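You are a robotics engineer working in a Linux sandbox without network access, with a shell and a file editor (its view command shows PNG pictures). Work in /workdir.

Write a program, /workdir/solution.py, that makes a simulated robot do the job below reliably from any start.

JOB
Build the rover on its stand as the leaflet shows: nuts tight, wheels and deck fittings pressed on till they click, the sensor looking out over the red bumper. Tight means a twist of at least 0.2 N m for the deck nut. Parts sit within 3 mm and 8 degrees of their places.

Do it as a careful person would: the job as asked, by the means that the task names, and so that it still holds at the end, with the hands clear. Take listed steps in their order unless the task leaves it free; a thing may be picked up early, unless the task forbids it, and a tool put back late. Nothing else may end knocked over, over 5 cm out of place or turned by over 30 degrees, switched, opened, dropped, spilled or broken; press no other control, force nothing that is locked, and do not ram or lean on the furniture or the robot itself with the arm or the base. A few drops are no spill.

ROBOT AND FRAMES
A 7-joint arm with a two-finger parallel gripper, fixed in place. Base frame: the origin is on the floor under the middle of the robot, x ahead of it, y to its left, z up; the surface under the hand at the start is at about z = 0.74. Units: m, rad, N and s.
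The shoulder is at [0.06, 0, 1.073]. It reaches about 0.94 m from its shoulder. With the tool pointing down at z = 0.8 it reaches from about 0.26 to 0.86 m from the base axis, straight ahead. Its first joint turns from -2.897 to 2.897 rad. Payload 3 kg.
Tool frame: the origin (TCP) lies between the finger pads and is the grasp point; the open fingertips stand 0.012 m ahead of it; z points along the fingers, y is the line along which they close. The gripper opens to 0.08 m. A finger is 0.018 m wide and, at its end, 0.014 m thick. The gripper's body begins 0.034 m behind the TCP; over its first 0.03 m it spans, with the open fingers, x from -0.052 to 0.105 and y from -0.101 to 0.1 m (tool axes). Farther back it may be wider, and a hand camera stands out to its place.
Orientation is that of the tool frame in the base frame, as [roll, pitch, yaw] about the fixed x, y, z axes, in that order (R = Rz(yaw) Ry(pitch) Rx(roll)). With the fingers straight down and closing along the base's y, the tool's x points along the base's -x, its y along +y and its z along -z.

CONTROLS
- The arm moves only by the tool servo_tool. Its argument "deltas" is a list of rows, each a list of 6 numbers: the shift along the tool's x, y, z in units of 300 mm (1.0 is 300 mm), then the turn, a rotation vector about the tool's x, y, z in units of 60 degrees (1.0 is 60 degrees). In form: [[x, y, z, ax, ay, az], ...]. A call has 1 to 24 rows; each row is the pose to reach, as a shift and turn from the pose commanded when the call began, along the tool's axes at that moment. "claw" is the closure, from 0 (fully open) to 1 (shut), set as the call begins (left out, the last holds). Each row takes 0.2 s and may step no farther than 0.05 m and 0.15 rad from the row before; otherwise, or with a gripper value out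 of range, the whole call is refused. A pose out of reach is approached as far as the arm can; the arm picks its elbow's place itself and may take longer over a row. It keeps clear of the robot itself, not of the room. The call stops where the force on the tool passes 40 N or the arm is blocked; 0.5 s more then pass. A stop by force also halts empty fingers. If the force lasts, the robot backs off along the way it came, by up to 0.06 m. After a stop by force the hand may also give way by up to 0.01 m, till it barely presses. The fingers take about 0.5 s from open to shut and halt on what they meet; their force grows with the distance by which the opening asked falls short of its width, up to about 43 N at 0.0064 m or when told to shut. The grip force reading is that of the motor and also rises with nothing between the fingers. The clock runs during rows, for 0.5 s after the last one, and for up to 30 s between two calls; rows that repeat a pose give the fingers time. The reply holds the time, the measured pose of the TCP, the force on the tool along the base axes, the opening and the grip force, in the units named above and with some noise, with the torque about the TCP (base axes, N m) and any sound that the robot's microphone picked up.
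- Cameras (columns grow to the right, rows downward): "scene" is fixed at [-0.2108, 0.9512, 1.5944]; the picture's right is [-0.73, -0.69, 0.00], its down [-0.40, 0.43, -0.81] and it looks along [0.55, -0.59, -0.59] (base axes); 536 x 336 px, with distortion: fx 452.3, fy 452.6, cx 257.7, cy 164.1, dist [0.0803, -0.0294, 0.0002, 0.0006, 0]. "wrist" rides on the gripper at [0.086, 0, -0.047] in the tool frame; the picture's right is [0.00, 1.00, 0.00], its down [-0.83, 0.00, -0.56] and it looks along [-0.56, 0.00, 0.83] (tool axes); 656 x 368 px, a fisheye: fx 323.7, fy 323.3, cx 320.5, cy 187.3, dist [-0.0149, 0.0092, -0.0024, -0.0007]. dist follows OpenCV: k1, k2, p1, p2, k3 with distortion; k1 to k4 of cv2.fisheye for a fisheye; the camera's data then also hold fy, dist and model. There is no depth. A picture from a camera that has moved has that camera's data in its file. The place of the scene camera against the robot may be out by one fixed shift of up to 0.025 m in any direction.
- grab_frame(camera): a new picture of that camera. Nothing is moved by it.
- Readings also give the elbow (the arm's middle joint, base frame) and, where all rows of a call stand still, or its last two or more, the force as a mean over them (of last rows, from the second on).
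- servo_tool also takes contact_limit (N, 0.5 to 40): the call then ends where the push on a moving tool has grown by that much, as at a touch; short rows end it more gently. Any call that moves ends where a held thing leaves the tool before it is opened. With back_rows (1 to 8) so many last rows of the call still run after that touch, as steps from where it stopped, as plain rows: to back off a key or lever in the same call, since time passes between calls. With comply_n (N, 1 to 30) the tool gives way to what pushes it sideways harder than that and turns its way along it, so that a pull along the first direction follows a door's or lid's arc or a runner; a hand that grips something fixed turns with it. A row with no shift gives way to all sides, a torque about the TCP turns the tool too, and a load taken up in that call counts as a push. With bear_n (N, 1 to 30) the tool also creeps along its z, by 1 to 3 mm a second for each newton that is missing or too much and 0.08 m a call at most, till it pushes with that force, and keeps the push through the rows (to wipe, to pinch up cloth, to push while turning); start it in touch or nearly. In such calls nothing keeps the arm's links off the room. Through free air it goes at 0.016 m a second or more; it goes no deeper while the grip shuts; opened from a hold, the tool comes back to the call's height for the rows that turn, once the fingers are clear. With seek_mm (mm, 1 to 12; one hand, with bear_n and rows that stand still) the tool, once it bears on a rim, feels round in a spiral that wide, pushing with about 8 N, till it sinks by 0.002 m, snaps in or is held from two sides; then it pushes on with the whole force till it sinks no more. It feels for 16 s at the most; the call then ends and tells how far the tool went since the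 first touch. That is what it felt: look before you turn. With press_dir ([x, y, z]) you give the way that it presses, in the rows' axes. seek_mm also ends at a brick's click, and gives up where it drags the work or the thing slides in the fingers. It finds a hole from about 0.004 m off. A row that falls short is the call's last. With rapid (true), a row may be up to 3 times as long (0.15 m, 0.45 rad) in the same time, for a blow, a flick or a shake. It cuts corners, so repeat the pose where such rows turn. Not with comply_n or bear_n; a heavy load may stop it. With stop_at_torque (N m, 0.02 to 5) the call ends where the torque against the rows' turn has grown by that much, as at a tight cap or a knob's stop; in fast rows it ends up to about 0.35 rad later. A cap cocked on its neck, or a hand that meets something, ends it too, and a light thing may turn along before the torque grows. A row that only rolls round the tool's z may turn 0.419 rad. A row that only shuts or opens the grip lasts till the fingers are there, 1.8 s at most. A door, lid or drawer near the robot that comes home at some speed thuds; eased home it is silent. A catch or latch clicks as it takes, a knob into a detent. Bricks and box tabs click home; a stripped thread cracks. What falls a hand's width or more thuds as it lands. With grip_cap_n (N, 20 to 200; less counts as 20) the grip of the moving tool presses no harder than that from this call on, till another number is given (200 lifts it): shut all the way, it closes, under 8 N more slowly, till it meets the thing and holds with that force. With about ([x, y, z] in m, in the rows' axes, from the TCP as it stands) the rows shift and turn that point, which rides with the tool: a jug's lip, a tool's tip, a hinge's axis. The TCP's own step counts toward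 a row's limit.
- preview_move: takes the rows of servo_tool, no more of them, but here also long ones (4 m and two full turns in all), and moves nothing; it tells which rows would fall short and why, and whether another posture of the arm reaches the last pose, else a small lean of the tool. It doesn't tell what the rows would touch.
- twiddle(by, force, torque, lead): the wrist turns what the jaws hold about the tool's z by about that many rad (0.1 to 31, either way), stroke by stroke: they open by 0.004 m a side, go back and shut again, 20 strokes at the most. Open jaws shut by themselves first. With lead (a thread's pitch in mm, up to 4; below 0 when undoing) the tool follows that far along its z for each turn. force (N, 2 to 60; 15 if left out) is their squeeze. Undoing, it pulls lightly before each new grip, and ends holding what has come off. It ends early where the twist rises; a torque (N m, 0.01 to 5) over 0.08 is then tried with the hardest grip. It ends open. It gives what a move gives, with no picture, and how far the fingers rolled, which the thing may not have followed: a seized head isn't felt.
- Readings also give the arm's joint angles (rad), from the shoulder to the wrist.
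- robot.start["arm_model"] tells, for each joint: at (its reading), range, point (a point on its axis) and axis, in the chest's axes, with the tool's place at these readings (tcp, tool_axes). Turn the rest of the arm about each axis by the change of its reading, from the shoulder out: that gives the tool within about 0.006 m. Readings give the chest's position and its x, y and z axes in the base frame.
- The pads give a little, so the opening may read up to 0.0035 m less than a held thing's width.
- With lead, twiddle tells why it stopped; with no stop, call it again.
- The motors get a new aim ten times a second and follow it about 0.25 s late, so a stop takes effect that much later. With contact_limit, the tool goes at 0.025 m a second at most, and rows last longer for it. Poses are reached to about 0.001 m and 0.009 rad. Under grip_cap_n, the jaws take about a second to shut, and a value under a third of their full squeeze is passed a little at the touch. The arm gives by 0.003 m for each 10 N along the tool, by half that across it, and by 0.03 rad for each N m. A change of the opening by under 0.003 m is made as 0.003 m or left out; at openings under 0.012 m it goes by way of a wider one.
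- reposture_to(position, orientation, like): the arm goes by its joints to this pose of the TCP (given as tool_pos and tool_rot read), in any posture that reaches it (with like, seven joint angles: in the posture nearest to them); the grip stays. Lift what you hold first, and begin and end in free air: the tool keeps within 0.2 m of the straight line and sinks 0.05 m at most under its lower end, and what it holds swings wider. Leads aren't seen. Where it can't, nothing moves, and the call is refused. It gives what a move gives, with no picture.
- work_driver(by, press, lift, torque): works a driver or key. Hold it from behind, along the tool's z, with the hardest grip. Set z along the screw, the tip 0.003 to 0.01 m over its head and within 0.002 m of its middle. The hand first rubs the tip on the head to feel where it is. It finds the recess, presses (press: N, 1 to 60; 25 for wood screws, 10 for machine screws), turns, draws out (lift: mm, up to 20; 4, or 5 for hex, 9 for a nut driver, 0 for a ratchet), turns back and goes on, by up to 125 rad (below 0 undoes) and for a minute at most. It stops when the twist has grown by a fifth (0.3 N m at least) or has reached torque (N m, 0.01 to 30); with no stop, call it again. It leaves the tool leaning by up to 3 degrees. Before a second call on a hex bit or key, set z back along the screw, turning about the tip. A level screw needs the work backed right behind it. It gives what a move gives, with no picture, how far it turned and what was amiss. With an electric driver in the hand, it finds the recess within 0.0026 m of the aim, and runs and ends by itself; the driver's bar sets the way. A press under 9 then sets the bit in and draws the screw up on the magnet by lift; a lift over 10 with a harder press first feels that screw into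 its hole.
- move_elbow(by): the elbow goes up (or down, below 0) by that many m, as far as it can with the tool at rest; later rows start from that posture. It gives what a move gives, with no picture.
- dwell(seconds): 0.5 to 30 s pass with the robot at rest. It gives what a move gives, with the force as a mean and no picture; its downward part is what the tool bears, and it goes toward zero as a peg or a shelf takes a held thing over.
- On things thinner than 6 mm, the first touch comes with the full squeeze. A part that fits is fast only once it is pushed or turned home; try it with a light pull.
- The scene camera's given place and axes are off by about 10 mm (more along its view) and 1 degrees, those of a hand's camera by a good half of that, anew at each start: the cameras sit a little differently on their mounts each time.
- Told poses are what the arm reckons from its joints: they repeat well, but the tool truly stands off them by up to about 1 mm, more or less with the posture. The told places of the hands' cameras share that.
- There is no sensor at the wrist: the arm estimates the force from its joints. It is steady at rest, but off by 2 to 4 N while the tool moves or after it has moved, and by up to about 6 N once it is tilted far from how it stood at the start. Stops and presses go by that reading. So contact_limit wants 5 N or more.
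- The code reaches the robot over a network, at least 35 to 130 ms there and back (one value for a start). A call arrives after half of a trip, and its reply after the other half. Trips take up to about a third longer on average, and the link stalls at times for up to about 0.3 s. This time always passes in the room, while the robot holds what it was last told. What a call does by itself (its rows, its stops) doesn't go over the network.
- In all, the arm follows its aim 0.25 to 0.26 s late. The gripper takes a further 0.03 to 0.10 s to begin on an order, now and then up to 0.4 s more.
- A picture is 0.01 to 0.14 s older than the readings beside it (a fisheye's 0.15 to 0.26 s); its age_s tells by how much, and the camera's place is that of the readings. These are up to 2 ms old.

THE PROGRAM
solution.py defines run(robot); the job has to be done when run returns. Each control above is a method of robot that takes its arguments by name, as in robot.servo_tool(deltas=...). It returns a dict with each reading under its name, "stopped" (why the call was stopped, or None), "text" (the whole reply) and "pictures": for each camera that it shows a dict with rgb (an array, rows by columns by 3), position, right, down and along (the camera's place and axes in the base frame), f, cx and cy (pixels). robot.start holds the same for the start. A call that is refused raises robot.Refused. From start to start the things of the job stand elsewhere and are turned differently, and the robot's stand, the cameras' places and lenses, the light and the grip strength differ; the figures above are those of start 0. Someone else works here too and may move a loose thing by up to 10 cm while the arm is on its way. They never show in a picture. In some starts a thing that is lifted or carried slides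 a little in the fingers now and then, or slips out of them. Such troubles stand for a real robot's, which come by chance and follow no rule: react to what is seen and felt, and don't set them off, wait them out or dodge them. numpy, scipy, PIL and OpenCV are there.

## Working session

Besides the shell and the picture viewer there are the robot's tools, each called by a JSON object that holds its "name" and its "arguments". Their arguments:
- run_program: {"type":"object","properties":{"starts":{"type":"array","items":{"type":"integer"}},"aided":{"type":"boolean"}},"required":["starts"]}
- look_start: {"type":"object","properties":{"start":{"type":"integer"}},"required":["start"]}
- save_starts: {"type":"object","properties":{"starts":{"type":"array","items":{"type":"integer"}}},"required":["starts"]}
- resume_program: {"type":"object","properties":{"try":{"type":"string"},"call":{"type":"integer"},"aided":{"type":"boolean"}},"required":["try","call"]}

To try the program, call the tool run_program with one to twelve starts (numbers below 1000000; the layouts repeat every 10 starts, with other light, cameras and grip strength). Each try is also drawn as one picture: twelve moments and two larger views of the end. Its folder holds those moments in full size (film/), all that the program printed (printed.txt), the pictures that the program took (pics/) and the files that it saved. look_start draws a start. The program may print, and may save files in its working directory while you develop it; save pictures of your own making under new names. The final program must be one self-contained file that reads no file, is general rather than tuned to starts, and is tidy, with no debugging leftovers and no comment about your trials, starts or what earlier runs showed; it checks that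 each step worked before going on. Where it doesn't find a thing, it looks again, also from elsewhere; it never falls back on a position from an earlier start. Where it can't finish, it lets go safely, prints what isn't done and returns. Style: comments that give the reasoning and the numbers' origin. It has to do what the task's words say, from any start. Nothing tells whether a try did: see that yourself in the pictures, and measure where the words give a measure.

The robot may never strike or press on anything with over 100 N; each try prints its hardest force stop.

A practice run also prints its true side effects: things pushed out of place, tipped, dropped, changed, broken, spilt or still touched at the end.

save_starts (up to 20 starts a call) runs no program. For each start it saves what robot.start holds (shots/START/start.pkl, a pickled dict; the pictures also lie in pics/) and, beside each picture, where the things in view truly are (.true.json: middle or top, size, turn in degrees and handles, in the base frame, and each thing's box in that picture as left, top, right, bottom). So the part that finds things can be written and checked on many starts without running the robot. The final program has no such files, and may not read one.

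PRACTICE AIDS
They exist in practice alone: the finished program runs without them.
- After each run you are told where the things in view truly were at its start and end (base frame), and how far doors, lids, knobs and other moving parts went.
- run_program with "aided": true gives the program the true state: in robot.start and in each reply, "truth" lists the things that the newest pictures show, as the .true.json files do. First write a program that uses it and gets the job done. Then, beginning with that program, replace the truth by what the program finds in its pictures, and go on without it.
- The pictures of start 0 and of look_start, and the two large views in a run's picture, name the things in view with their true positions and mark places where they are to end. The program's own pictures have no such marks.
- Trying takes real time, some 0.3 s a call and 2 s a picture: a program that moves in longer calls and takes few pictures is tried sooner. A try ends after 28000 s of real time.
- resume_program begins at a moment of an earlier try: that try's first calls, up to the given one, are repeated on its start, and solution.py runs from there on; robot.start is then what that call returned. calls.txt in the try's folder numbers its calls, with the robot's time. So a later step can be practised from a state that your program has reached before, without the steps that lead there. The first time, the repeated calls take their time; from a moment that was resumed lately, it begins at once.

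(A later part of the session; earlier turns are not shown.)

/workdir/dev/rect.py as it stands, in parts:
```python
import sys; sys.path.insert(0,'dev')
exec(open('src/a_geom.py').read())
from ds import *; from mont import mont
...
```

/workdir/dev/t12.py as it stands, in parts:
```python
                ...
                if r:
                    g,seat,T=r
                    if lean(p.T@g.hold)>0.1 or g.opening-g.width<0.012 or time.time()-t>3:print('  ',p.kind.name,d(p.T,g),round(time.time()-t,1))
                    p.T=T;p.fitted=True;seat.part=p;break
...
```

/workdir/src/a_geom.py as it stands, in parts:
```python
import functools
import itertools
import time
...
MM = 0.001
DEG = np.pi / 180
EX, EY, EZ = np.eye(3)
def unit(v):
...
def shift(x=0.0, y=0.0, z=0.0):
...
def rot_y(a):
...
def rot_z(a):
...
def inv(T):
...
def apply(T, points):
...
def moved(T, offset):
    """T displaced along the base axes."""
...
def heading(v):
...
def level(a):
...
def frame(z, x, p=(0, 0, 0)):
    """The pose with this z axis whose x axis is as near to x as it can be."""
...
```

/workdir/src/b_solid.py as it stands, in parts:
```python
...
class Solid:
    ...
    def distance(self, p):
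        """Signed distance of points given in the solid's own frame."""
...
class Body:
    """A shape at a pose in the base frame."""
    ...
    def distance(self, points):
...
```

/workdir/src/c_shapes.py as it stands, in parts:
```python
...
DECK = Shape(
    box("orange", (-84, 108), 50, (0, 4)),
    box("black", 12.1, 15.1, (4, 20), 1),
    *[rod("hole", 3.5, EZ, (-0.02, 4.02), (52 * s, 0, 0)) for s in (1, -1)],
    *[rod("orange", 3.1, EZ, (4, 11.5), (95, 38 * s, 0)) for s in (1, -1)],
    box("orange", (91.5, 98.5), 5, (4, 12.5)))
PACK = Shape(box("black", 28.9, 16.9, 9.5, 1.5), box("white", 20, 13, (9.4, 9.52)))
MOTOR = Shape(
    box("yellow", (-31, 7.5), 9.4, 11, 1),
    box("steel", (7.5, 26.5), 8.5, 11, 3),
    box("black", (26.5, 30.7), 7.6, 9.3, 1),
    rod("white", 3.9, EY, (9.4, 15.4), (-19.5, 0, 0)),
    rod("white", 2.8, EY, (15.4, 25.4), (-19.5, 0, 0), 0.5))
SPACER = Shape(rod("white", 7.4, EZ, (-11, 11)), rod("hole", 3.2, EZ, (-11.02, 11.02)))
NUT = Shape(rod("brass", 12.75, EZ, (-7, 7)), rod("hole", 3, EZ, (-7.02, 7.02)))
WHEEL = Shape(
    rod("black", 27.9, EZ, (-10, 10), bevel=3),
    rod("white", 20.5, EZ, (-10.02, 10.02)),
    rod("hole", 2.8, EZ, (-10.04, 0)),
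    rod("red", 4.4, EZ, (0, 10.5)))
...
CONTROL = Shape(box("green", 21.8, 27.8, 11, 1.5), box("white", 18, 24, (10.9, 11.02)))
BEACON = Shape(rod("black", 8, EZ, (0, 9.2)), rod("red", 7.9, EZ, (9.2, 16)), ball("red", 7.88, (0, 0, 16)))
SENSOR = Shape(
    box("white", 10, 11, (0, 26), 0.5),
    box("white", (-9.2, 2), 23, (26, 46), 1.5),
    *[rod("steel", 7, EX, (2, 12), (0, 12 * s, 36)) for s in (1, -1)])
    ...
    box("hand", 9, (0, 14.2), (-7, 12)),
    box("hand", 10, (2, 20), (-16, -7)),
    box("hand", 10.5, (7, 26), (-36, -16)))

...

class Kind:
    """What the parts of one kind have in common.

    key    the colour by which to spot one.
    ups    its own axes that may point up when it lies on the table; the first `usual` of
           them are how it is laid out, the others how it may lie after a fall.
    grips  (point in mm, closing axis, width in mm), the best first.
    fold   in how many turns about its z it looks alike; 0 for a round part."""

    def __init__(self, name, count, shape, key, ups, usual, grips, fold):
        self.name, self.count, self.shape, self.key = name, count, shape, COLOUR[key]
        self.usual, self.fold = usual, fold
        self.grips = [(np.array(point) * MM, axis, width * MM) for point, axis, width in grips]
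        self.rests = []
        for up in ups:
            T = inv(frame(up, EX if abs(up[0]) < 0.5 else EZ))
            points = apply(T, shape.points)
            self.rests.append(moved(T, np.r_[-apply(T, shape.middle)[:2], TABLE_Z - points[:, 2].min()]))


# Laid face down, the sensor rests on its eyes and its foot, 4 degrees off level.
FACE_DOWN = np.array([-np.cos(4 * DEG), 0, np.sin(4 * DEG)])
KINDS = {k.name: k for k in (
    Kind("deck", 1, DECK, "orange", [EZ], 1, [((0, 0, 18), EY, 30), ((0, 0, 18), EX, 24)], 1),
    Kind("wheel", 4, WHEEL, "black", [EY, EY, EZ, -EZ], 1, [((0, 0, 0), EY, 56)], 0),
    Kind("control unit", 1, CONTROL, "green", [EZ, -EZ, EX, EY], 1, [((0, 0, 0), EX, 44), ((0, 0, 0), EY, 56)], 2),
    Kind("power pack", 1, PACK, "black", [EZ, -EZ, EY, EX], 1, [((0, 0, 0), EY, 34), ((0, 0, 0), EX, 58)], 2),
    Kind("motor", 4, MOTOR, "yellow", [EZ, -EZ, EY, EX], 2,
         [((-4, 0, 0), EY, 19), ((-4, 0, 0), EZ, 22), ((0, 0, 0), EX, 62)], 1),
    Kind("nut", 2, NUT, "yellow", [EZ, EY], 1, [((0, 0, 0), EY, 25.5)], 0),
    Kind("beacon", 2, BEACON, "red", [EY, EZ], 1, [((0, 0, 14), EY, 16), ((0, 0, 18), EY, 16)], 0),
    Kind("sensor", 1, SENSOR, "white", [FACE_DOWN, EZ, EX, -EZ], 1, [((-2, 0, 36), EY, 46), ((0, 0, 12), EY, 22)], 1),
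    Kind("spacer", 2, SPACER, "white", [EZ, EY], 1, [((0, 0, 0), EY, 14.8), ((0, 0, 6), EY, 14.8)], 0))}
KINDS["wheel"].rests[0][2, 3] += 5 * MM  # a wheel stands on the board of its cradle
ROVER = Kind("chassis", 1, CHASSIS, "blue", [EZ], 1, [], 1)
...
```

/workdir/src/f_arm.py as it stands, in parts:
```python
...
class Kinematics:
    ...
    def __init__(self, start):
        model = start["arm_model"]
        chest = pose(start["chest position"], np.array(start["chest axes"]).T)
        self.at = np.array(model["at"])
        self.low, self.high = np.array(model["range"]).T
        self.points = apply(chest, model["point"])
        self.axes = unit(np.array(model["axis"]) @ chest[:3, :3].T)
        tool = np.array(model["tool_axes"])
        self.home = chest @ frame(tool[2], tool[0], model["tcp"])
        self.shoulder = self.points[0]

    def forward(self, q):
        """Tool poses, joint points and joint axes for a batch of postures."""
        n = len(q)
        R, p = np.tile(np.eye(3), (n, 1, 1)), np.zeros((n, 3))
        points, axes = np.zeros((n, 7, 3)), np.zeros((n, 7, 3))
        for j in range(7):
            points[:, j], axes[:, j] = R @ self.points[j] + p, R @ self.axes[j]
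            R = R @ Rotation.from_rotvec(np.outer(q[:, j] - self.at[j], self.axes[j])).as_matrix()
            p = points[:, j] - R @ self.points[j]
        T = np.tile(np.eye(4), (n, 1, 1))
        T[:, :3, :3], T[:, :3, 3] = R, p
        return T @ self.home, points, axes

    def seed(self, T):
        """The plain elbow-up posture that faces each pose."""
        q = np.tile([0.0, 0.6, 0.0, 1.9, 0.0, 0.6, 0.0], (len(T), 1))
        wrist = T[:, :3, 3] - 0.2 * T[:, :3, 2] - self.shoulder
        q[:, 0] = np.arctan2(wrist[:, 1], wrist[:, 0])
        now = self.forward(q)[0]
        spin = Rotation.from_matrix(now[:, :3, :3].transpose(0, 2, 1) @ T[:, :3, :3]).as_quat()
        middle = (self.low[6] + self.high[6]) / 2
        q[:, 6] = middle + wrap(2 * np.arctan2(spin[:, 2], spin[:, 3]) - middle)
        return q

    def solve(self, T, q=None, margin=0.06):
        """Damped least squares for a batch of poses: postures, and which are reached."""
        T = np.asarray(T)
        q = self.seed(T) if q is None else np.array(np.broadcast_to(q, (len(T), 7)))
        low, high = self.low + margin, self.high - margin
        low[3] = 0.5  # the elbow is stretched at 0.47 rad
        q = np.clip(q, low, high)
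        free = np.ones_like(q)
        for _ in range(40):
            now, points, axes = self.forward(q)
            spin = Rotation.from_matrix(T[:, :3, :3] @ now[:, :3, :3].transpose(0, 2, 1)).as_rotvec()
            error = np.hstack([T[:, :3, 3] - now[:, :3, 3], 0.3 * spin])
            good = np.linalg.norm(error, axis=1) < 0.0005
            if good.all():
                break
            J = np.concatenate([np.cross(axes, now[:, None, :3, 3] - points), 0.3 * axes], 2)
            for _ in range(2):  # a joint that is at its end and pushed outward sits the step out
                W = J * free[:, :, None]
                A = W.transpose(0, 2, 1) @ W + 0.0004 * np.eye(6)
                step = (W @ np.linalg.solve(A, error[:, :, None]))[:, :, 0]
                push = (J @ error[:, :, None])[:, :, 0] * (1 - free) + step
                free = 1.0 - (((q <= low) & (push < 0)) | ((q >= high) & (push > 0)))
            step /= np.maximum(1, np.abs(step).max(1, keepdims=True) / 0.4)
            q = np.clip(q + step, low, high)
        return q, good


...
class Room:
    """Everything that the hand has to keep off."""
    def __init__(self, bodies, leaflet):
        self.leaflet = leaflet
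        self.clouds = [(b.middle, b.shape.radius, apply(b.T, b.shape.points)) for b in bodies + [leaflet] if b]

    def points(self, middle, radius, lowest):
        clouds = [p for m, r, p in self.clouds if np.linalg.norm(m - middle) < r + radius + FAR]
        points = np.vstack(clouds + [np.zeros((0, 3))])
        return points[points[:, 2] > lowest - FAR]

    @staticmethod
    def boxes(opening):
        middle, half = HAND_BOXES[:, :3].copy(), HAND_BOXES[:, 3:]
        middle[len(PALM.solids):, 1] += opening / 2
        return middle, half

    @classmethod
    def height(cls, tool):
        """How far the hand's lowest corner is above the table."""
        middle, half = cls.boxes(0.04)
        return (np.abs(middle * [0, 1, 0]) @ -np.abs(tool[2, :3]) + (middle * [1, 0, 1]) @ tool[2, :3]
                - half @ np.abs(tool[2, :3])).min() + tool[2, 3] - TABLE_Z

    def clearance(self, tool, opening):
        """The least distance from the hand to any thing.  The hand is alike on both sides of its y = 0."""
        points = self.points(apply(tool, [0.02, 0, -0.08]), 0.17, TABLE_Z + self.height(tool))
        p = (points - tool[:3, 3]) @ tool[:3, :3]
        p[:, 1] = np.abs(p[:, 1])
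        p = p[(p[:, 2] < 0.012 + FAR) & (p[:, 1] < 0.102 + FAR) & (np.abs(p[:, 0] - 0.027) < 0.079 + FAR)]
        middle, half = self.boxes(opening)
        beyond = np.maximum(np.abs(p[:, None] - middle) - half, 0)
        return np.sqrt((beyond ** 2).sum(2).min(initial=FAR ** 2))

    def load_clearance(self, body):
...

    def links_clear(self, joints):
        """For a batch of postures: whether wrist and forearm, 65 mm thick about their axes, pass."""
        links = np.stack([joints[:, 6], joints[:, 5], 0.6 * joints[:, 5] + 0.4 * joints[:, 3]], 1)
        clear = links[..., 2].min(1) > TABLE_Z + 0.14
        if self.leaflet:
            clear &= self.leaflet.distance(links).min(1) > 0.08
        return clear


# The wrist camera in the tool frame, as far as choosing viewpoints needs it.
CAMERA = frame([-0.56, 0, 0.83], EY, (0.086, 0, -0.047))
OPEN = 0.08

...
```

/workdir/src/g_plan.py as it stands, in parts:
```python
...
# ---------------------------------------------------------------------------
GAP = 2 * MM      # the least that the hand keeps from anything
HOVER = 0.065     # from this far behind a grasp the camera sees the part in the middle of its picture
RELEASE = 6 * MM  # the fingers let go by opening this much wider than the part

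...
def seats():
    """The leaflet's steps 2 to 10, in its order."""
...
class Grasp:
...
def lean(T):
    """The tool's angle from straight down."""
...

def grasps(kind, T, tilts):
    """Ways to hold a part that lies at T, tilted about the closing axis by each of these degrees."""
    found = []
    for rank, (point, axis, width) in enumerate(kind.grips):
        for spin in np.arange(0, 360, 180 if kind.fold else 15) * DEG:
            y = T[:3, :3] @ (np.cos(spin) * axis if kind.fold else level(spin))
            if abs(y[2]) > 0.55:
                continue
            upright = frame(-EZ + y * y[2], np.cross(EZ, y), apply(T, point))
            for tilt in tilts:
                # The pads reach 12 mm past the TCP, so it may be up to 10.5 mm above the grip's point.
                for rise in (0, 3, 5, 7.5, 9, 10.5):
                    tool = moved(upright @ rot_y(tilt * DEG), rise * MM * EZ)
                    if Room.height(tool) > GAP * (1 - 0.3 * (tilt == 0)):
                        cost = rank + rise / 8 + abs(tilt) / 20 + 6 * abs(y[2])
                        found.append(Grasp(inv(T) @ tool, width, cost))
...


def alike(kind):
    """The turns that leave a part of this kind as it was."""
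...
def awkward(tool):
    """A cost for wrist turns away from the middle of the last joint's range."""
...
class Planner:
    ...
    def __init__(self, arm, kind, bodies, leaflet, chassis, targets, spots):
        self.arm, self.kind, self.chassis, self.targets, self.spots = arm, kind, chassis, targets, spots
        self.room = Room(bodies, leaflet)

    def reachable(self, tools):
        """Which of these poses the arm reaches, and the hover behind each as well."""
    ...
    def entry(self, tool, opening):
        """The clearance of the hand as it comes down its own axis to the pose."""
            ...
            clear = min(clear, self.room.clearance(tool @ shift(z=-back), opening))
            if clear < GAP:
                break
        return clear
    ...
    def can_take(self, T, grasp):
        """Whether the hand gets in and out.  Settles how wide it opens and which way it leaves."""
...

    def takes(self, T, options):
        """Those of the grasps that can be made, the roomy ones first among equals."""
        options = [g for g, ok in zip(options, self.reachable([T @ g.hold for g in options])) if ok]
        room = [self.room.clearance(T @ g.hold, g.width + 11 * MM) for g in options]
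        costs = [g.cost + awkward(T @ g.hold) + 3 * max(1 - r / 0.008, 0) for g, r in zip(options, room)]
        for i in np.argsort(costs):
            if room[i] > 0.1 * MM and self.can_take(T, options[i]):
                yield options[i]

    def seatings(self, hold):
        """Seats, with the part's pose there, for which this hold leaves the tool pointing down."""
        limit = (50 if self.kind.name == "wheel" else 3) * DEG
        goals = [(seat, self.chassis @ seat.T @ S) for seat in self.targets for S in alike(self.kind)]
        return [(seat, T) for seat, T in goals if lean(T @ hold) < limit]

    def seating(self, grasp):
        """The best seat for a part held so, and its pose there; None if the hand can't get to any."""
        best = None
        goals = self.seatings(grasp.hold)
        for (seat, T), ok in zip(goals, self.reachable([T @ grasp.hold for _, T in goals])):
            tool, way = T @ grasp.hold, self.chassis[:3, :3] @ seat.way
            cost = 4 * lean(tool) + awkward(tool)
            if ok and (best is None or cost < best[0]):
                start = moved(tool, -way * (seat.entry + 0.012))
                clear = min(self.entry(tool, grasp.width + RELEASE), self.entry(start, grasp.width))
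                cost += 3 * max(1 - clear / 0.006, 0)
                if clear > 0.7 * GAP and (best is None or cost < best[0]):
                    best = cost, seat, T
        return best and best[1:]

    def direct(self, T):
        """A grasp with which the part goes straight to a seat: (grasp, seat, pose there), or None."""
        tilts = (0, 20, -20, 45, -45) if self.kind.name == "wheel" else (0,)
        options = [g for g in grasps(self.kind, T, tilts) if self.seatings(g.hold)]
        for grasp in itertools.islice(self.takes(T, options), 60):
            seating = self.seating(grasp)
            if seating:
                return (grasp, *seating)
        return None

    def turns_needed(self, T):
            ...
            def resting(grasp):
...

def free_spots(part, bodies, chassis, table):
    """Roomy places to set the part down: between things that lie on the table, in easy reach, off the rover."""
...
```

```bash
cd /workdir && python3 - <<'EOF'
s=open('src/f_arm.py').read()
a=s.index('    def links_clear'); b=s.index('# The wrist camera in')
s=s[:a]+'''    def links_clear(self, joints):
        """For a batch of postures: whether wrist and forearm, 65 mm thick about their axes, pass."""
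        links = np.stack([joints[:, 5], 0.6 * joints[:, 5] + 0.4 * joints[:, 3]], 1)
        clear = links[..., 2] > TABLE_Z + 0.08
        for middle, radius, top in self.tops:
            clear &= (links[..., 2] > top + 0.07) | (np.linalg.norm(links[..., :2] - middle, axis=2) > radius + 0.07)
        if self.leaflet:
            clear &= self.leaflet.distance(links) > 0.08
        return clear.all(1)


'''+s[b:]
s=s.replace('''for b in bodies + [leaflet] if b]
''','''for b in bodies + [leaflet] if b]
        self.tops = [(middle[:2], radius, points[:, 2].max()) for middle, radius, points in self.clouds[:len(bodies)]]
''')
open('src/f_arm.py','w').write(s)
EOF
export OMP_NUM_THREADS=1; (timeout 550 python3 -u dev/t12.py 0 1 12 23 4 > /tmp/a.txt 2>&1 &  timeout 550 python3 -u dev/t12.py 5 6 7 38 29 > /tmp/b.txt 2>&1; wait); cat /tmp/a.txt /tmp/b.txt
```

```text
start 0
   power pack STAGE [-0.117 -0.112] lean 5 op+16 w58 -> [ 0.06  -0.285] lean 5 2.4
  FAIL motor [array([ 0.125, -0.205]), array([ 0.002, -0.154])] 162.7
   spacer lean 0 op+16 w15 12.7
   spacer STAGE [ 0.007 -0.065] lean 45 op+16 w15 -> [ 0.    -0.165] lean 45 74.4
   spacer lean 0 op+16 w15 9.4
   control unit STAGE [-0.097  0.069] lean 40 op+16 w56 -> [-0.09  0.18] lean 40 3.8
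   control unit lean 0 op+7 w56 0.3
  FAIL beacon [array([-0.002,  0.285]), array([ 0.165, -0.058])] 117.7
  FAIL sensor [array([0.058, 0.07 ])] 9.0
  total 404
start 1
start 5
   power pack STAGE [ 0.059 -0.281] lean 0 op+7 w58 -> [ 0.015 -0.255] lean 0 1.8
  FAIL motor [array([-0.101, -0.225]), array([ 0.14 , -0.269])] 144.9
   spacer lean 0 op+16 w15 15.4
   spacer STAGE [ 0.027 -0.064] lean 45 op+16 w15 -> [ 0.03  -0.165] lean 45 68.3
   spacer lean 0 op+16 w15 7.5
   wheel lean 20 op+16 w56 2.7
   control unit STAGE [0.149 0.007] lean 50 op+16 w44 -> [0.15 0.15] lean 50 3.5
  FAIL beacon [array([-0.115, -0.044]), array([0.182, 0.366])] 52.0
   sensor STAGE [-0.194  0.33 ] lean 25 op+16 w46 -> [-0.045  0.196] lean 61 0.5
  total 306
start 6
  FAIL motor [array([-0.07 , -0.101]), array([ 0.17 , -0.235])] 188.1
   spacer lean 0 op+16 w15 6.0
   spacer STAGE [-0.157 -0.411] lean 25 op+16 w15 -> [ 0.    -0.225] lean 25 33.3
```

```bash
cd /workdir && python3 - <<'EOF'
s=open('src/c_shapes.py').read()
s=s.replace('''    box("hand", 10, (2, 20), (-16, -7)),
    box("hand", 10.5, (7, 26), (-36, -16)))''','''    box("hand", 9.5, (2, 18), (-13, -7)),
    box("hand", 10, (5, 22.5), (-19, -13)),
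    box("hand", 10.5, (9, 26), (-36, -19)))''')
a=s.index('KINDS = {'); b=s.index('KINDS["wheel"]')
s=s[:a]+'''KINDS = {k.name: k for k in (
    Kind("deck", 1, DECK, "orange", [EZ], 1, [((0, 0, 19), EY, 30), ((0, 0, 19), EX, 24)], 1),
    Kind("wheel", 4, WHEEL, "black", [EY, EY, EZ, -EZ], 1, [((0, 0, 0), EY, 56)], 0, 4),
    Kind("control unit", 1, CONTROL, "green", [EZ, -EZ, EX, EY], 1, [((0, 0, 0), EX, 44), ((0, 0, 0), EY, 56)], 2, 4),
    Kind("power pack", 1, PACK, "black", [EZ, -EZ, EY, EX], 1, [((0, 0, 0), EY, 34), ((0, 0, 0), EX, 58)], 2, 11),
    Kind("motor", 4, MOTOR, "yellow", [EZ, -EZ, EY, EX], 2,
         [((-2.5, 0, 0), EY, 19), ((-2.5, 0, 0), EZ, 22), ((0, 0, 0), EX, 62)], 1, 11),
    Kind("nut", 2, NUT, "yellow", [EZ, EY], 1, [((0, 0, 0), EY, 25.5)], 0, 7.5),
    Kind("beacon", 2, BEACON, "red", [EY, EZ], 1, [((0, 0, 11), EY, 16)], 0, 4),
    Kind("sensor", 1, SENSOR, "white", [FACE_DOWN, EZ, EX, -EZ], 1, [((-2, 0, 36), EY, 46), ((0, 0, 12), EY, 22)], 1, 4),
    Kind("spacer", 2, SPACER, "white", [EZ, EY], 1, [((0, 0, 0), EY, 14.8)], 0, 6))}
'''+s[b:]
s=s.replace('''0 for a round part."""

    def __init__(self, name, count, shape, key, ups, usual, grips, fold):''','''0 for a round part.
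    rise   how many mm above the grip's point to hold it, so that the fingertips clear its seat."""

    def __init__(self, name, count, shape, key, ups, usual, grips, fold, rise=0):''').replace("self.usual, self.fold = usual, fold","self.usual, self.fold, self.rise = usual, fold, rise * MM")
open('src/c_shapes.py','w').write(s)

s=open('src/f_arm.py').read()
a=s.index('    def forward'); b=s.index('    def seed')
s=s[:a]+'''    def forward(self, q):
        """Tool poses, joint points and joint axes for a batch of postures."""
        n = len(q)
        R, p = np.tile(np.eye(3), (n, 1, 1)), np.zeros((n, 3))
        points, axes = np.zeros((n, 7, 3)), np.zeros((n, 7, 3))
        a = (q - self.at)[..., None, None]
        turns = np.eye(3) + np.sin(a) * self.cross + (1 - np.cos(a)) * (self.cross @ self.cross)
        for j in range(7):
            points[:, j], axes[:, j] = R @ self.points[j] + p, R @ self.axes[j]
            R = R @ turns[:, j]
            p = points[:, j] - R @ self.points[j]
        T = np.tile(np.eye(4), (n, 1, 1))
        T[:, :3, :3], T[:, :3, 3] = R, p
        return T @ self.home, points, axes

'''+s[b:]
s=s.replace("        self.shoulder = self.points[0]\n","        self.shoulder = self.points[0]\n        self.cross = np.cross(np.eye(3), self.axes[:, None])\n")
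a=s.index('    def solve'); b=s.index('FAR = ')
s=s[:a]+'''    def solve(self, T, q=None, margin=0.08):
        """Damped least squares for a batch of poses: postures, and which are reached."""
        T = np.asarray(T)
        q = self.seed(T) if q is None else np.array(np.broadcast_to(q, (len(T), 7)))
        low, high = self.low + margin, self.high - margin
        low[3] = 0.6  # the elbow is stretched at 0.47 rad
        q = np.clip(q, low, high)
        miss, live = np.full(len(T), np.inf), np.arange(len(T))
        for k in range(30):
            now, points, axes = self.forward(q[live])
            spin = np.cross(now[:, :3, :3], T[live, :3, :3], axis=1).sum(2) / 2
            error = np.hstack([T[live, :3, 3] - now[:, :3, 3], 0.3 * spin])
            size = np.linalg.norm(error, axis=1) + ((now[:, :3, :3] * T[live, :3, :3]).sum((1, 2)) < 1)
            go = (size > 0.0005) & ((k < 8) | (size < 0.97 * miss[live]))
            miss[live], live = size, live[go]
            if not len(live):
                break
            J = np.concatenate([np.cross(axes, now[:, None, :3, 3] - points), 0.3 * axes], 2)[go]
            free = np.ones((len(live), 7, 1))
            for _ in range(2):  # a joint that is at its end and pushed outward sits the step out
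                W = J * free
                step = (W @ np.linalg.solve(W.transpose(0, 2, 1) @ W + 0.0004 * np.eye(6), error[go, :, None]))[..., 0]
                free[((q[live] <= low) & (step < 0)) | ((q[live] >= high) & (step > 0))] = 0
            step /= np.maximum(1, np.abs(step).max(1, keepdims=True) / 0.4)
            q[live] = np.clip(q[live] + step, low, high)
        return q, miss < 0.001


'''+s[b:]
a=s.index('    @classmethod\n    def height'); b=s.index('    def clearance')
s=s[:a]+'''    @staticmethod
    def height(tool, opening=0.04):
        """How far the hand's lowest corner is above the table."""
        middle, half = Room.boxes(opening)
        x, y, z = tool[2, :3]
        return (middle @ [x, -abs(y), z] - half @ np.abs([x, y, z])).min() + tool[2, 3] - TABLE_Z

'''+s[b:]
open('src/f_arm.py','w').write(s)

s=open('src/g_plan.py').read()
s=s.replace("RELEASE = 6 * MM ","RELEASE = 5 * MM ")
s=s.replace("GAP = 2 * MM      # the least that the hand keeps from anything\n","GAP = 2 * MM      # the least that the hand keeps from any thing\nLOW = 1.6 * MM    # ... and from the table, whose height is better known\n")
a=s.index('def grasps'); b=s.index('def alike')
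s=s[:a]+'''def grasps(kind, T, tilts, rest=None):
    """Ways to hold a part that lies at T, tilted about the closing axis by each of these degrees.

    With a rest, they also serve to set it down that way up; without, to fit it."""
    found = []
    for rank, (point, axis, width) in enumerate(kind.grips):
        for spin in np.arange(0, 360, 180 if kind.fold else 15) * DEG:
            y = T[:3, :3] @ (np.cos(spin) * axis if kind.fold else level(spin))
            if abs(y[2]) > 0.55:
                continue
            upright = frame(-EZ + y * y[2], np.cross(EZ, y), apply(T, point))
            for tilt in tilts:
                tool = upright @ rot_y(tilt * DEG)
                rise = max(LOW - Room.height(tool, width + 0.016), kind.rise if rest is None else 0)
                hold, more = inv(T) @ moved(tool, rise * EZ), 0
                if rest is not None:
                    more = max(LOW - Room.height(rest @ hold, width + 0.01), 0)
                    hold = moved(hold, more * rest[2, :3])
                # The pads reach 12 mm past the TCP, so it may stand off the grip's point by nearly that.
                if max(rise, more) < 11.5 * MM and rise + more < 18 * MM:
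                    steep = abs(tilt) * DEG if rest is None else max(abs(tilt) * DEG, lean(rest @ hold))
                    if steep < 61 * DEG:
                        found.append(Grasp(hold, width, rank + (rise + more) / (8 * MM) + 3 * steep + 6 * abs(y[2])))
    return found


'''+s[b:]
a=s.index('    def takes'); b=s.index('def free_spots')
s=s[:a]+'''    def takes(self, T, options):
        """Those of the grasps that can be made, the plain and roomy ones first."""
        options = [g for g, ok in zip(options, self.reachable([T @ g.hold for g in options])) if ok]
        queue = sorted((g.cost + awkward(T @ g.hold), i, False) for i, g in enumerate(options))
        while queue:
            cost, i, measured = heapq.heappop(queue)
            if not measured:
                room = self.room.clearance(T @ options[i].hold, options[i].width + 7 * MM)
                if room >= GAP:
                    heapq.heappush(queue, (cost + 3 * max(1 - room / 0.01, 0), i, True))
            elif self.can_take(T, options[i]):
                yield options[i]

    def seating(self, grasp):
        """The best seat for a part held so, and the tool's pose there; None if the hand can't get to any.

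        Parts are fitted with the tool pointing down, except that a wheel may be held at a slant."""
        hold = grasp.hold if self.kind.fold else rot_z(-heading(grasp.hold[:, 1])) @ grasp.hold
        key = tuple(np.round(np.r_[hold[:3, 3] / MM, hold[:3, 1:3].ravel() * 10]) + 0.0)
        if key not in self.seatings:
            limit = (50 if self.kind.name == "wheel" else 3) * DEG
            goals = [(seat, T @ hold) for seat, T in self.goals if lean(T @ hold) < limit]
            goals = [g for g, ok in zip(goals, self.reachable([tool for _, tool in goals])) if ok]
            best = np.inf, None
            for cost, i in sorted((4 * lean(tool) + awkward(tool), i) for i, (_, tool) in enumerate(goals)):
                seat, tool = goals[i]
                if cost < best[0]:
                    start = moved(tool, -self.chassis[:3, :3] @ seat.way * (seat.entry + 0.012))
                    clear = min(self.entry(tool, grasp.width + RELEASE), self.entry(start, grasp.width))
                    cost += 3 * max(1 - clear / 0.006, 0)
                    if clear > 0.5 * GAP and cost < best[0]:
                        best = cost, goals[i]
            self.seatings[key] = best[1]
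        return self.seatings[key]

    def direct(self, T):
        """A grasp with which the part goes straight to a seat: (grasp, seat, the tool's pose there), or None."""
        wheel = self.kind.name == "wheel"
        if wheel or not self.turns_needed(T):
            options = grasps(self.kind, T, (0, 20, -20, 45, -45) if wheel else (0,))
            for grasp in itertools.islice(self.takes(T, options), 30):
                if self.seating(grasp):
                    return (grasp, *self.seating(grasp))
        return None

    def turns_needed(self, T):
        """How many quarter turns lie between a part at T and the nearest of its seats."""
        nearest = max(T[2, :3] @ goal[2, :3] for _, goal in self.goals)
        return int(round(np.arccos(np.clip(nearest, -1, 1)) / (np.pi / 2)))

    def puts(self, grasp, rest):
        """Poses in which the part, held so, can be set down in that rest at a free spot."""
        poses = [shift(*spot) @ rot_z(yaw) @ rest for spot in self.spots for yaw in np.arange(0, 360, 30) * DEG]
        tools = [T @ grasp.hold for T in poses]
        # Leaning toward the robot is easy for the arm; leaning away it soon meets a joint's end.
        costs = [i // 12 * 0.3 + awkward(tool) + 2 * max(tool[:2, 2] @ unit(tool[:2, 3]), 0)
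                 for i, tool in enumerate(tools)]
        reached = self.reachable(tools)
        for i in np.argsort(costs):
            if reached[i] and self.entry(tools[i], grasp.width + 2 * RELEASE) > 3 * GAP and \\
                    self.room.load_clearance(Body(self.kind.shape, poses[i])) > 0.015:
                yield poses[i]

    def staged(self, T, level_move=True):
        """A grasp and a pose on the table that bring the part nearer to being fitted: (grasp, pose), or None.

        That is a quarter turn toward its seat or, failing that, a move to where such a turn or the fitting works."""
        needed = self.turns_needed(T)
        turned = {tuple(np.round(R[2, :3]) + 0.0): R for R in (R @ S for S in alike(self.kind) for R in self.kind.rests)
                  if self.turns_needed(R) == needed - 1 and abs(R[2, :3] @ T[2, :3]) < 0.5}
        for rest in [*turned.values(), resting(self.kind.shape, T)][:len(turned) + level_move]:
            options = grasps(self.kind, T, np.arange(-60, 61, 5), rest)
            for grasp in itertools.islice(self.takes(T, options), 6):
                for put in itertools.islice(self.puts(grasp, rest), 12):
                    turns = self.turns_needed(put)
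                    if self.direct(put) or 0 < turns < needed or (turns and self.staged(put, False)):
                        return grasp, put
        return None


'''+s[b:]
s=s.replace('''        self.arm, self.kind, self.chassis, self.targets, self.spots = arm, kind, chassis, targets, spots
''','''        self.arm, self.kind, self.chassis, self.spots = arm, kind, chassis, spots
        self.goals = [(seat, chassis @ seat.T @ S) for seat in targets for S in alike(kind)]
        self.seatings = {}
''').replace("            if clear < GAP:\n                break","            if clear < 0.5 * GAP:\n                break")
open('src/g_plan.py','w').write(s)
s=open('src/c_shapes.py').read()
a=s.index("        self.rests = []"); b=s.index("# Laid face down")
s=s[:a]+"        self.rests = [resting(shape, inv(frame(up, EX if abs(up[0]) < 0.5 else EZ))) for up in ups]\n\n\n"+s[b:]
s=s.replace("class Kind:",'''def resting(shape, T):
    """The shape turned as by T, lying on the table with its middle over the origin."""
    return moved(T, np.r_[-apply(T, shape.middle)[:2], TABLE_Z - apply(T, shape.points)[:, 2].min()])


class Kind:''')
open('src/c_shapes.py','w').write(s)
s=open('src/a_geom.py').read()
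open('src/a_geom.py','w').write(s.replace("import itertools","import heapq\nimport itertools"))
s=open('dev/t12.py').read()
s=s.replace("g,seat,T=r\n","g,seat,T=r;T=T@inv(g.hold)\n")
open('dev/t12.py','w').write(s)
EOF
export OMP_NUM_THREADS=1; (timeout 400 python3 -u dev/t12.py 0 1 12 23 4 > /tmp/a.txt 2>&1 &  timeout 400 python3 -u dev/t12.py 5 6 7 38 29 > /tmp/b.txt 2>&1; wait); cat /tmp/a.txt /tmp/b.txt
```

```text
start 0
   power pack STAGE [-0.117 -0.112] lean 10 op+16 w58 -> [ 0.06  -0.285] lean 10 0.7
   motor STAGE [-0.081 -0.217] lean 0 op+16 w62 -> [ 0.134 -0.203] lean 0 0.8
   motor STAGE [ 0.002 -0.154] lean 10 op+16 w62 -> [ 0.029 -0.172] lean 10 0.9
   spacer STAGE [ 0.007 -0.065] lean 45 op+16 w15 -> [ 0.    -0.165] lean 45 9.6
   control unit STAGE [-0.097  0.069] lean 40 op+16 w56 -> [-0.09  0.18] lean 40 2.1
   beacon STAGE [-0.002  0.285] lean 0 op+16 w16 -> [-0.008  0.231] lean 0 1.5
   beacon STAGE [-0.    0.24] lean 55 op+16 w16 -> [-0.    0.24] lean 35 1.4
   beacon STAGE [ 0.165 -0.058] lean 10 op+16 w16 -> [ 0.139 -0.162] lean 10 1.4
   beacon STAGE [ 0.15  -0.165] lean 55 op+16 w16 -> [ 0.15  -0.165] lean 35 0.9
  FAIL sensor [array([0.058, 0.07 ])] 2.7
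  total 31
start 1
   motor STAGE [-0.051 -0.258] lean 20 op+16 w19 -> [-0.041 -0.247] lean 20 0.7
   motor STAGE [ 0.168 -0.263] lean 5 op+16 w19 -> [ 0.128 -0.192] lean 5 0.4
   nut STAGE [0.038 0.078] lean 30 op+16 w26 -> [0.075 0.15 ] lean 30 7.5
   nut STAGE [-0.069  0.079] lean 30 op+16 w26 -> [-0.075 -0.165] lean 30 5.1
   wheel lean 20 op+16 w56 0.5
   control unit STAGE [ 0.055 -0.074] lean 55 op+16 w56 -> [ 0.06 -0.18] lean 55 2.1
   beacon STAGE [0.128 0.039] lean 35 op+16 w16 -> [ 0.135 -0.165] lean 55 1.6
   beacon STAGE [0.153 0.091] lean 5 op+16 w16 -> [0.149 0.138] lean 5 1.7
   beacon STAGE [0.15 0.15] lean 55 op+16 w16 -> [0.15 0.15] lean 35 0.8
   sensor STAGE [0.125 0.335] lean 0 op+16 w46 -> [0.127 0.184] lean 0 0.3
   sensor STAGE [0.15 0.18] lean 35 op+16 w46 -> [0.149 0.18 ] lean 51 0.2
  total 29
start 12
   motor lean 0 op+11 w19 0.1
   motor STAGE [ 0.101 -0.105] lean 0 op+16 w62 -> [ 0.062 -0.157] lean 0 0.6
   motor lean 0 op+7 w19 0.2
   beacon STAGE [0.135 0.336] lean 0 op+16 w16 -> [0.008 0.17 ] lean 0 1.8
   beacon STAGE [0.015 0.18 ] lean 55 op+11 w16 -> [0.015 0.18 ] lean 35 1.2
  FAIL beacon [array([-0.107,  0.049])] 0.7
   sensor STAGE [0.134 0.228] lean 40 op+16 w46 -> [0.165 0.166] lean 46 0.2
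  total 13
start 23
   power pack STAGE [-0.092 -0.1  ] lean 10 op+16 w58 -> [-0.045  0.24 ] lean 10 0.9
   motor STAGE [ 0.037 -0.072] lean 30 op+16 w62 -> [ 0.014 -0.188] lean 30 1.2
   spacer lean 0 op+7 w15 1.4
   spacer STAGE [-0.202 -0.116] lean 20 op+16 w15 -> [ 0.075 -0.225] lean 20 1.1
   nut STAGE [ 0.13  -0.076] lean 25 op+16 w26 -> [ 0.075 -0.225] lean 25 2.9
   wheel STAGE [-0.025 -0.383] lean 25 op+16 w56 -> [ 0.03  -0.195] lean 25 0.8
   beacon STAGE [ 0.13  -0.143] lean 35 op+16 w16 -> [ 0.118 -0.153] lean 35 2.3
   beacon STAGE [ 0.12  -0.165] lean 55 op+16 w16 -> [ 0.12  -0.165] lean 35 1.7
   beacon STAGE [0.111 0.314] lean 35 op+16 w16 -> [0.12  0.285] lean 55 0.9
   sensor STAGE [-0.063  0.132] lean 45 op+16 w46 -> [-0.     0.166] lean 41 0.4
  total 22
start 4
   motor STAGE [-0.05  -0.109] lean 25 op+16 w62 -> [ 0.106 -0.217] lean 25 1.1
   motor STAGE [ 0.135 -0.04 ] lean 20 op+16 w19 -> [ 0.112 -0.221] lean 20 0.5
   spacer STAGE [ 0.065 -0.076] lean 25 op+16 w15 -> [ 0.06  -0.165] lean 25 4.0
   beacon STAGE [0.119 0.367] lean 35 op+16 w16 -> [0.075 0.375] lean 55 1.5
   beacon STAGE [0.156 0.324] lean 55 op+16 w16 -> [0.15 0.33] lean 35 0.9
   sensor STAGE [0.148 0.149] lean 45 op+16 w46 -> [0.15  0.151] lean 41 0.3
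  total 18
start 5
   power pack STAGE [ 0.059 -0.281] lean 25 op+7 w58 -> [ 0.015 -0.255] lean 25 1.1
   spacer STAGE [ 0.027 -0.064] lean 50 op+16 w15 -> [ 0.03  -0.165] lean 50 11.4
   wheel lean 20 op+16 w56 0.7
   control unit STAGE [0.149 0.007] lean 50 op+16 w44 -> [0.15 0.15] lean 50 1.4
   beacon STAGE [0.182 0.366] lean 35 op+16 w16 -> [0.18 0.36] lean 55 2.3
  FAIL beacon [array([-0.115, -0.044])] 1.0
   sensor STAGE [-0.194  0.33 ] lean 40 op+16 w46 -> [-0.046  0.196] lean 46 0.4
  total 27
start 6
   motor STAGE [-0.07  -0.101] lean 25 op+16 w62 -> [-0.014 -0.202] lean 25 1.4
   motor STAGE [ 0.067 -0.088] lean 25 op+16 w62 -> [ 0.057 -0.172] lean 25 1.2
   spacer STAGE [-0.157 -0.411] lean 30 op+16 w15 -> [-0.    -0.225] lean 30 1.2
   deck STAGE [0.004 0.11 ] lean 5 op+16 w24 -> [-0.026 -0.201] lean 5 1.4
   control unit STAGE [-0.234  0.249] lean 10 op+16 w56 -> [-0.     0.165] lean 10 0.4
   beacon STAGE [0.184 0.335] lean 55 op+16 w16 -> [0.18 0.21] lean 35 2.5
  FAIL beacon [array([-0.138, -0.059])] 0.9
   sensor STAGE [0.04  0.384] lean 35 op+16 w46 -> [-0.001  0.166] lean 51 0.5
   sensor lean 0 op+7 w46 0.3
  total 19
start 7
   motor STAGE [-0.04  -0.253] lean 5 op+16 w62 -> [ 0.062 -0.173] lean 5 0.7
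   nut STAGE [ 0.127 -0.036] lean 40 op+16 w26 -> [ 0.12  -0.165] lean 40 7.2
  FAIL wheel [array([-0.121, -0.34 ])] 0.3
   control unit STAGE [0.149 0.031] lean 25 op+16 w44 -> [ 0.09 -0.18] lean 25 0.9
   beacon STAGE [0.14  0.122] lean 0 op+16 w16 -> [0.095 0.169] lean 0 2.3
   beacon STAGE [0.09 0.18] lean 55 op+16 w16 -> [0.09 0.18] lean 35 1.5
   beacon STAGE [-0.128  0.459] lean 35 op+16 w16 -> [0.063 0.212] lean 35 1.2
   beacon STAGE [0.075 0.21 ] lean 35 op+16 w16 -> [0.12 0.18] lean 55 0.9
  FAIL sensor [array([-0.131,  0.013])] 0.4
  total 24
start 38
   power pack STAGE [-0.127 -0.078] lean 5 op+16 w58 -> [ 0.165 -0.165] lean 5 0.5
   motor STAGE [ 0.085 -0.095] lean 25 op+16 w62 -> [ 0.087 -0.172] lean 25 0.9
  FAIL spacer [array([-0.116, -0.028])] 3.9
   deck STAGE [0.006 0.122] lean 5 op+16 w24 -> [ 0.094 -0.184] lean 5 1.8
   beacon STAGE [0.044 0.371] lean 0 op+16 w16 -> [0.191 0.378] lean 0 1.6
   beacon STAGE [0.18  0.375] lean 55 op+16 w16 -> [0.18  0.375] lean 35 1.6
   beacon STAGE [0.145 0.248] lean 35 op+16 w16 -> [0.165 0.225] lean 55 0.9
   sensor STAGE [-0.175  0.336] lean 45 op+16 w46 -> [0.12  0.181] lean 41 0.3
  total 21
start 29
   motor STAGE [-0.001 -0.121] lean 10 op+16 w62 -> [ 0.037 -0.17 ] lean 10 1.4
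   motor STAGE [-0.051 -0.245] lean 0 op+16 w62 -> [ 0.013 -0.188] lean 0 0.7
   spacer STAGE [ 0.115 -0.025] lean 25 op+16 w15 -> [ 0.12  -0.165] lean 25 4.2
   wheel STAGE [-0.12  -0.342] lean 15 op+11 w56 -> [ 0.015 -0.18 ] lean 15 0.9
   control unit STAGE [0.149 0.148] lean 0 op+16 w44 -> [0.165 0.15 ] lean 0 0.6
   beacon STAGE [-0.043  0.387] lean 0 op+16 w16 -> [0.095 0.173] lean 0 1.9
   beacon STAGE [0.105 0.18 ] lean 35 op+16 w16 -> [0.105 0.18 ] lean 55 1.7
   beacon STAGE [-0.049  0.34 ] lean 0 op+16 w16 -> [0.095 0.173] lean 0 1.0
   beacon STAGE [0.105 0.18 ] lean 35 op+16 w16 -> [0.105 0.18 ] lean 55 0.8
  FAIL sensor [array([0.049, 0.089])] 2.9
  total 27
```

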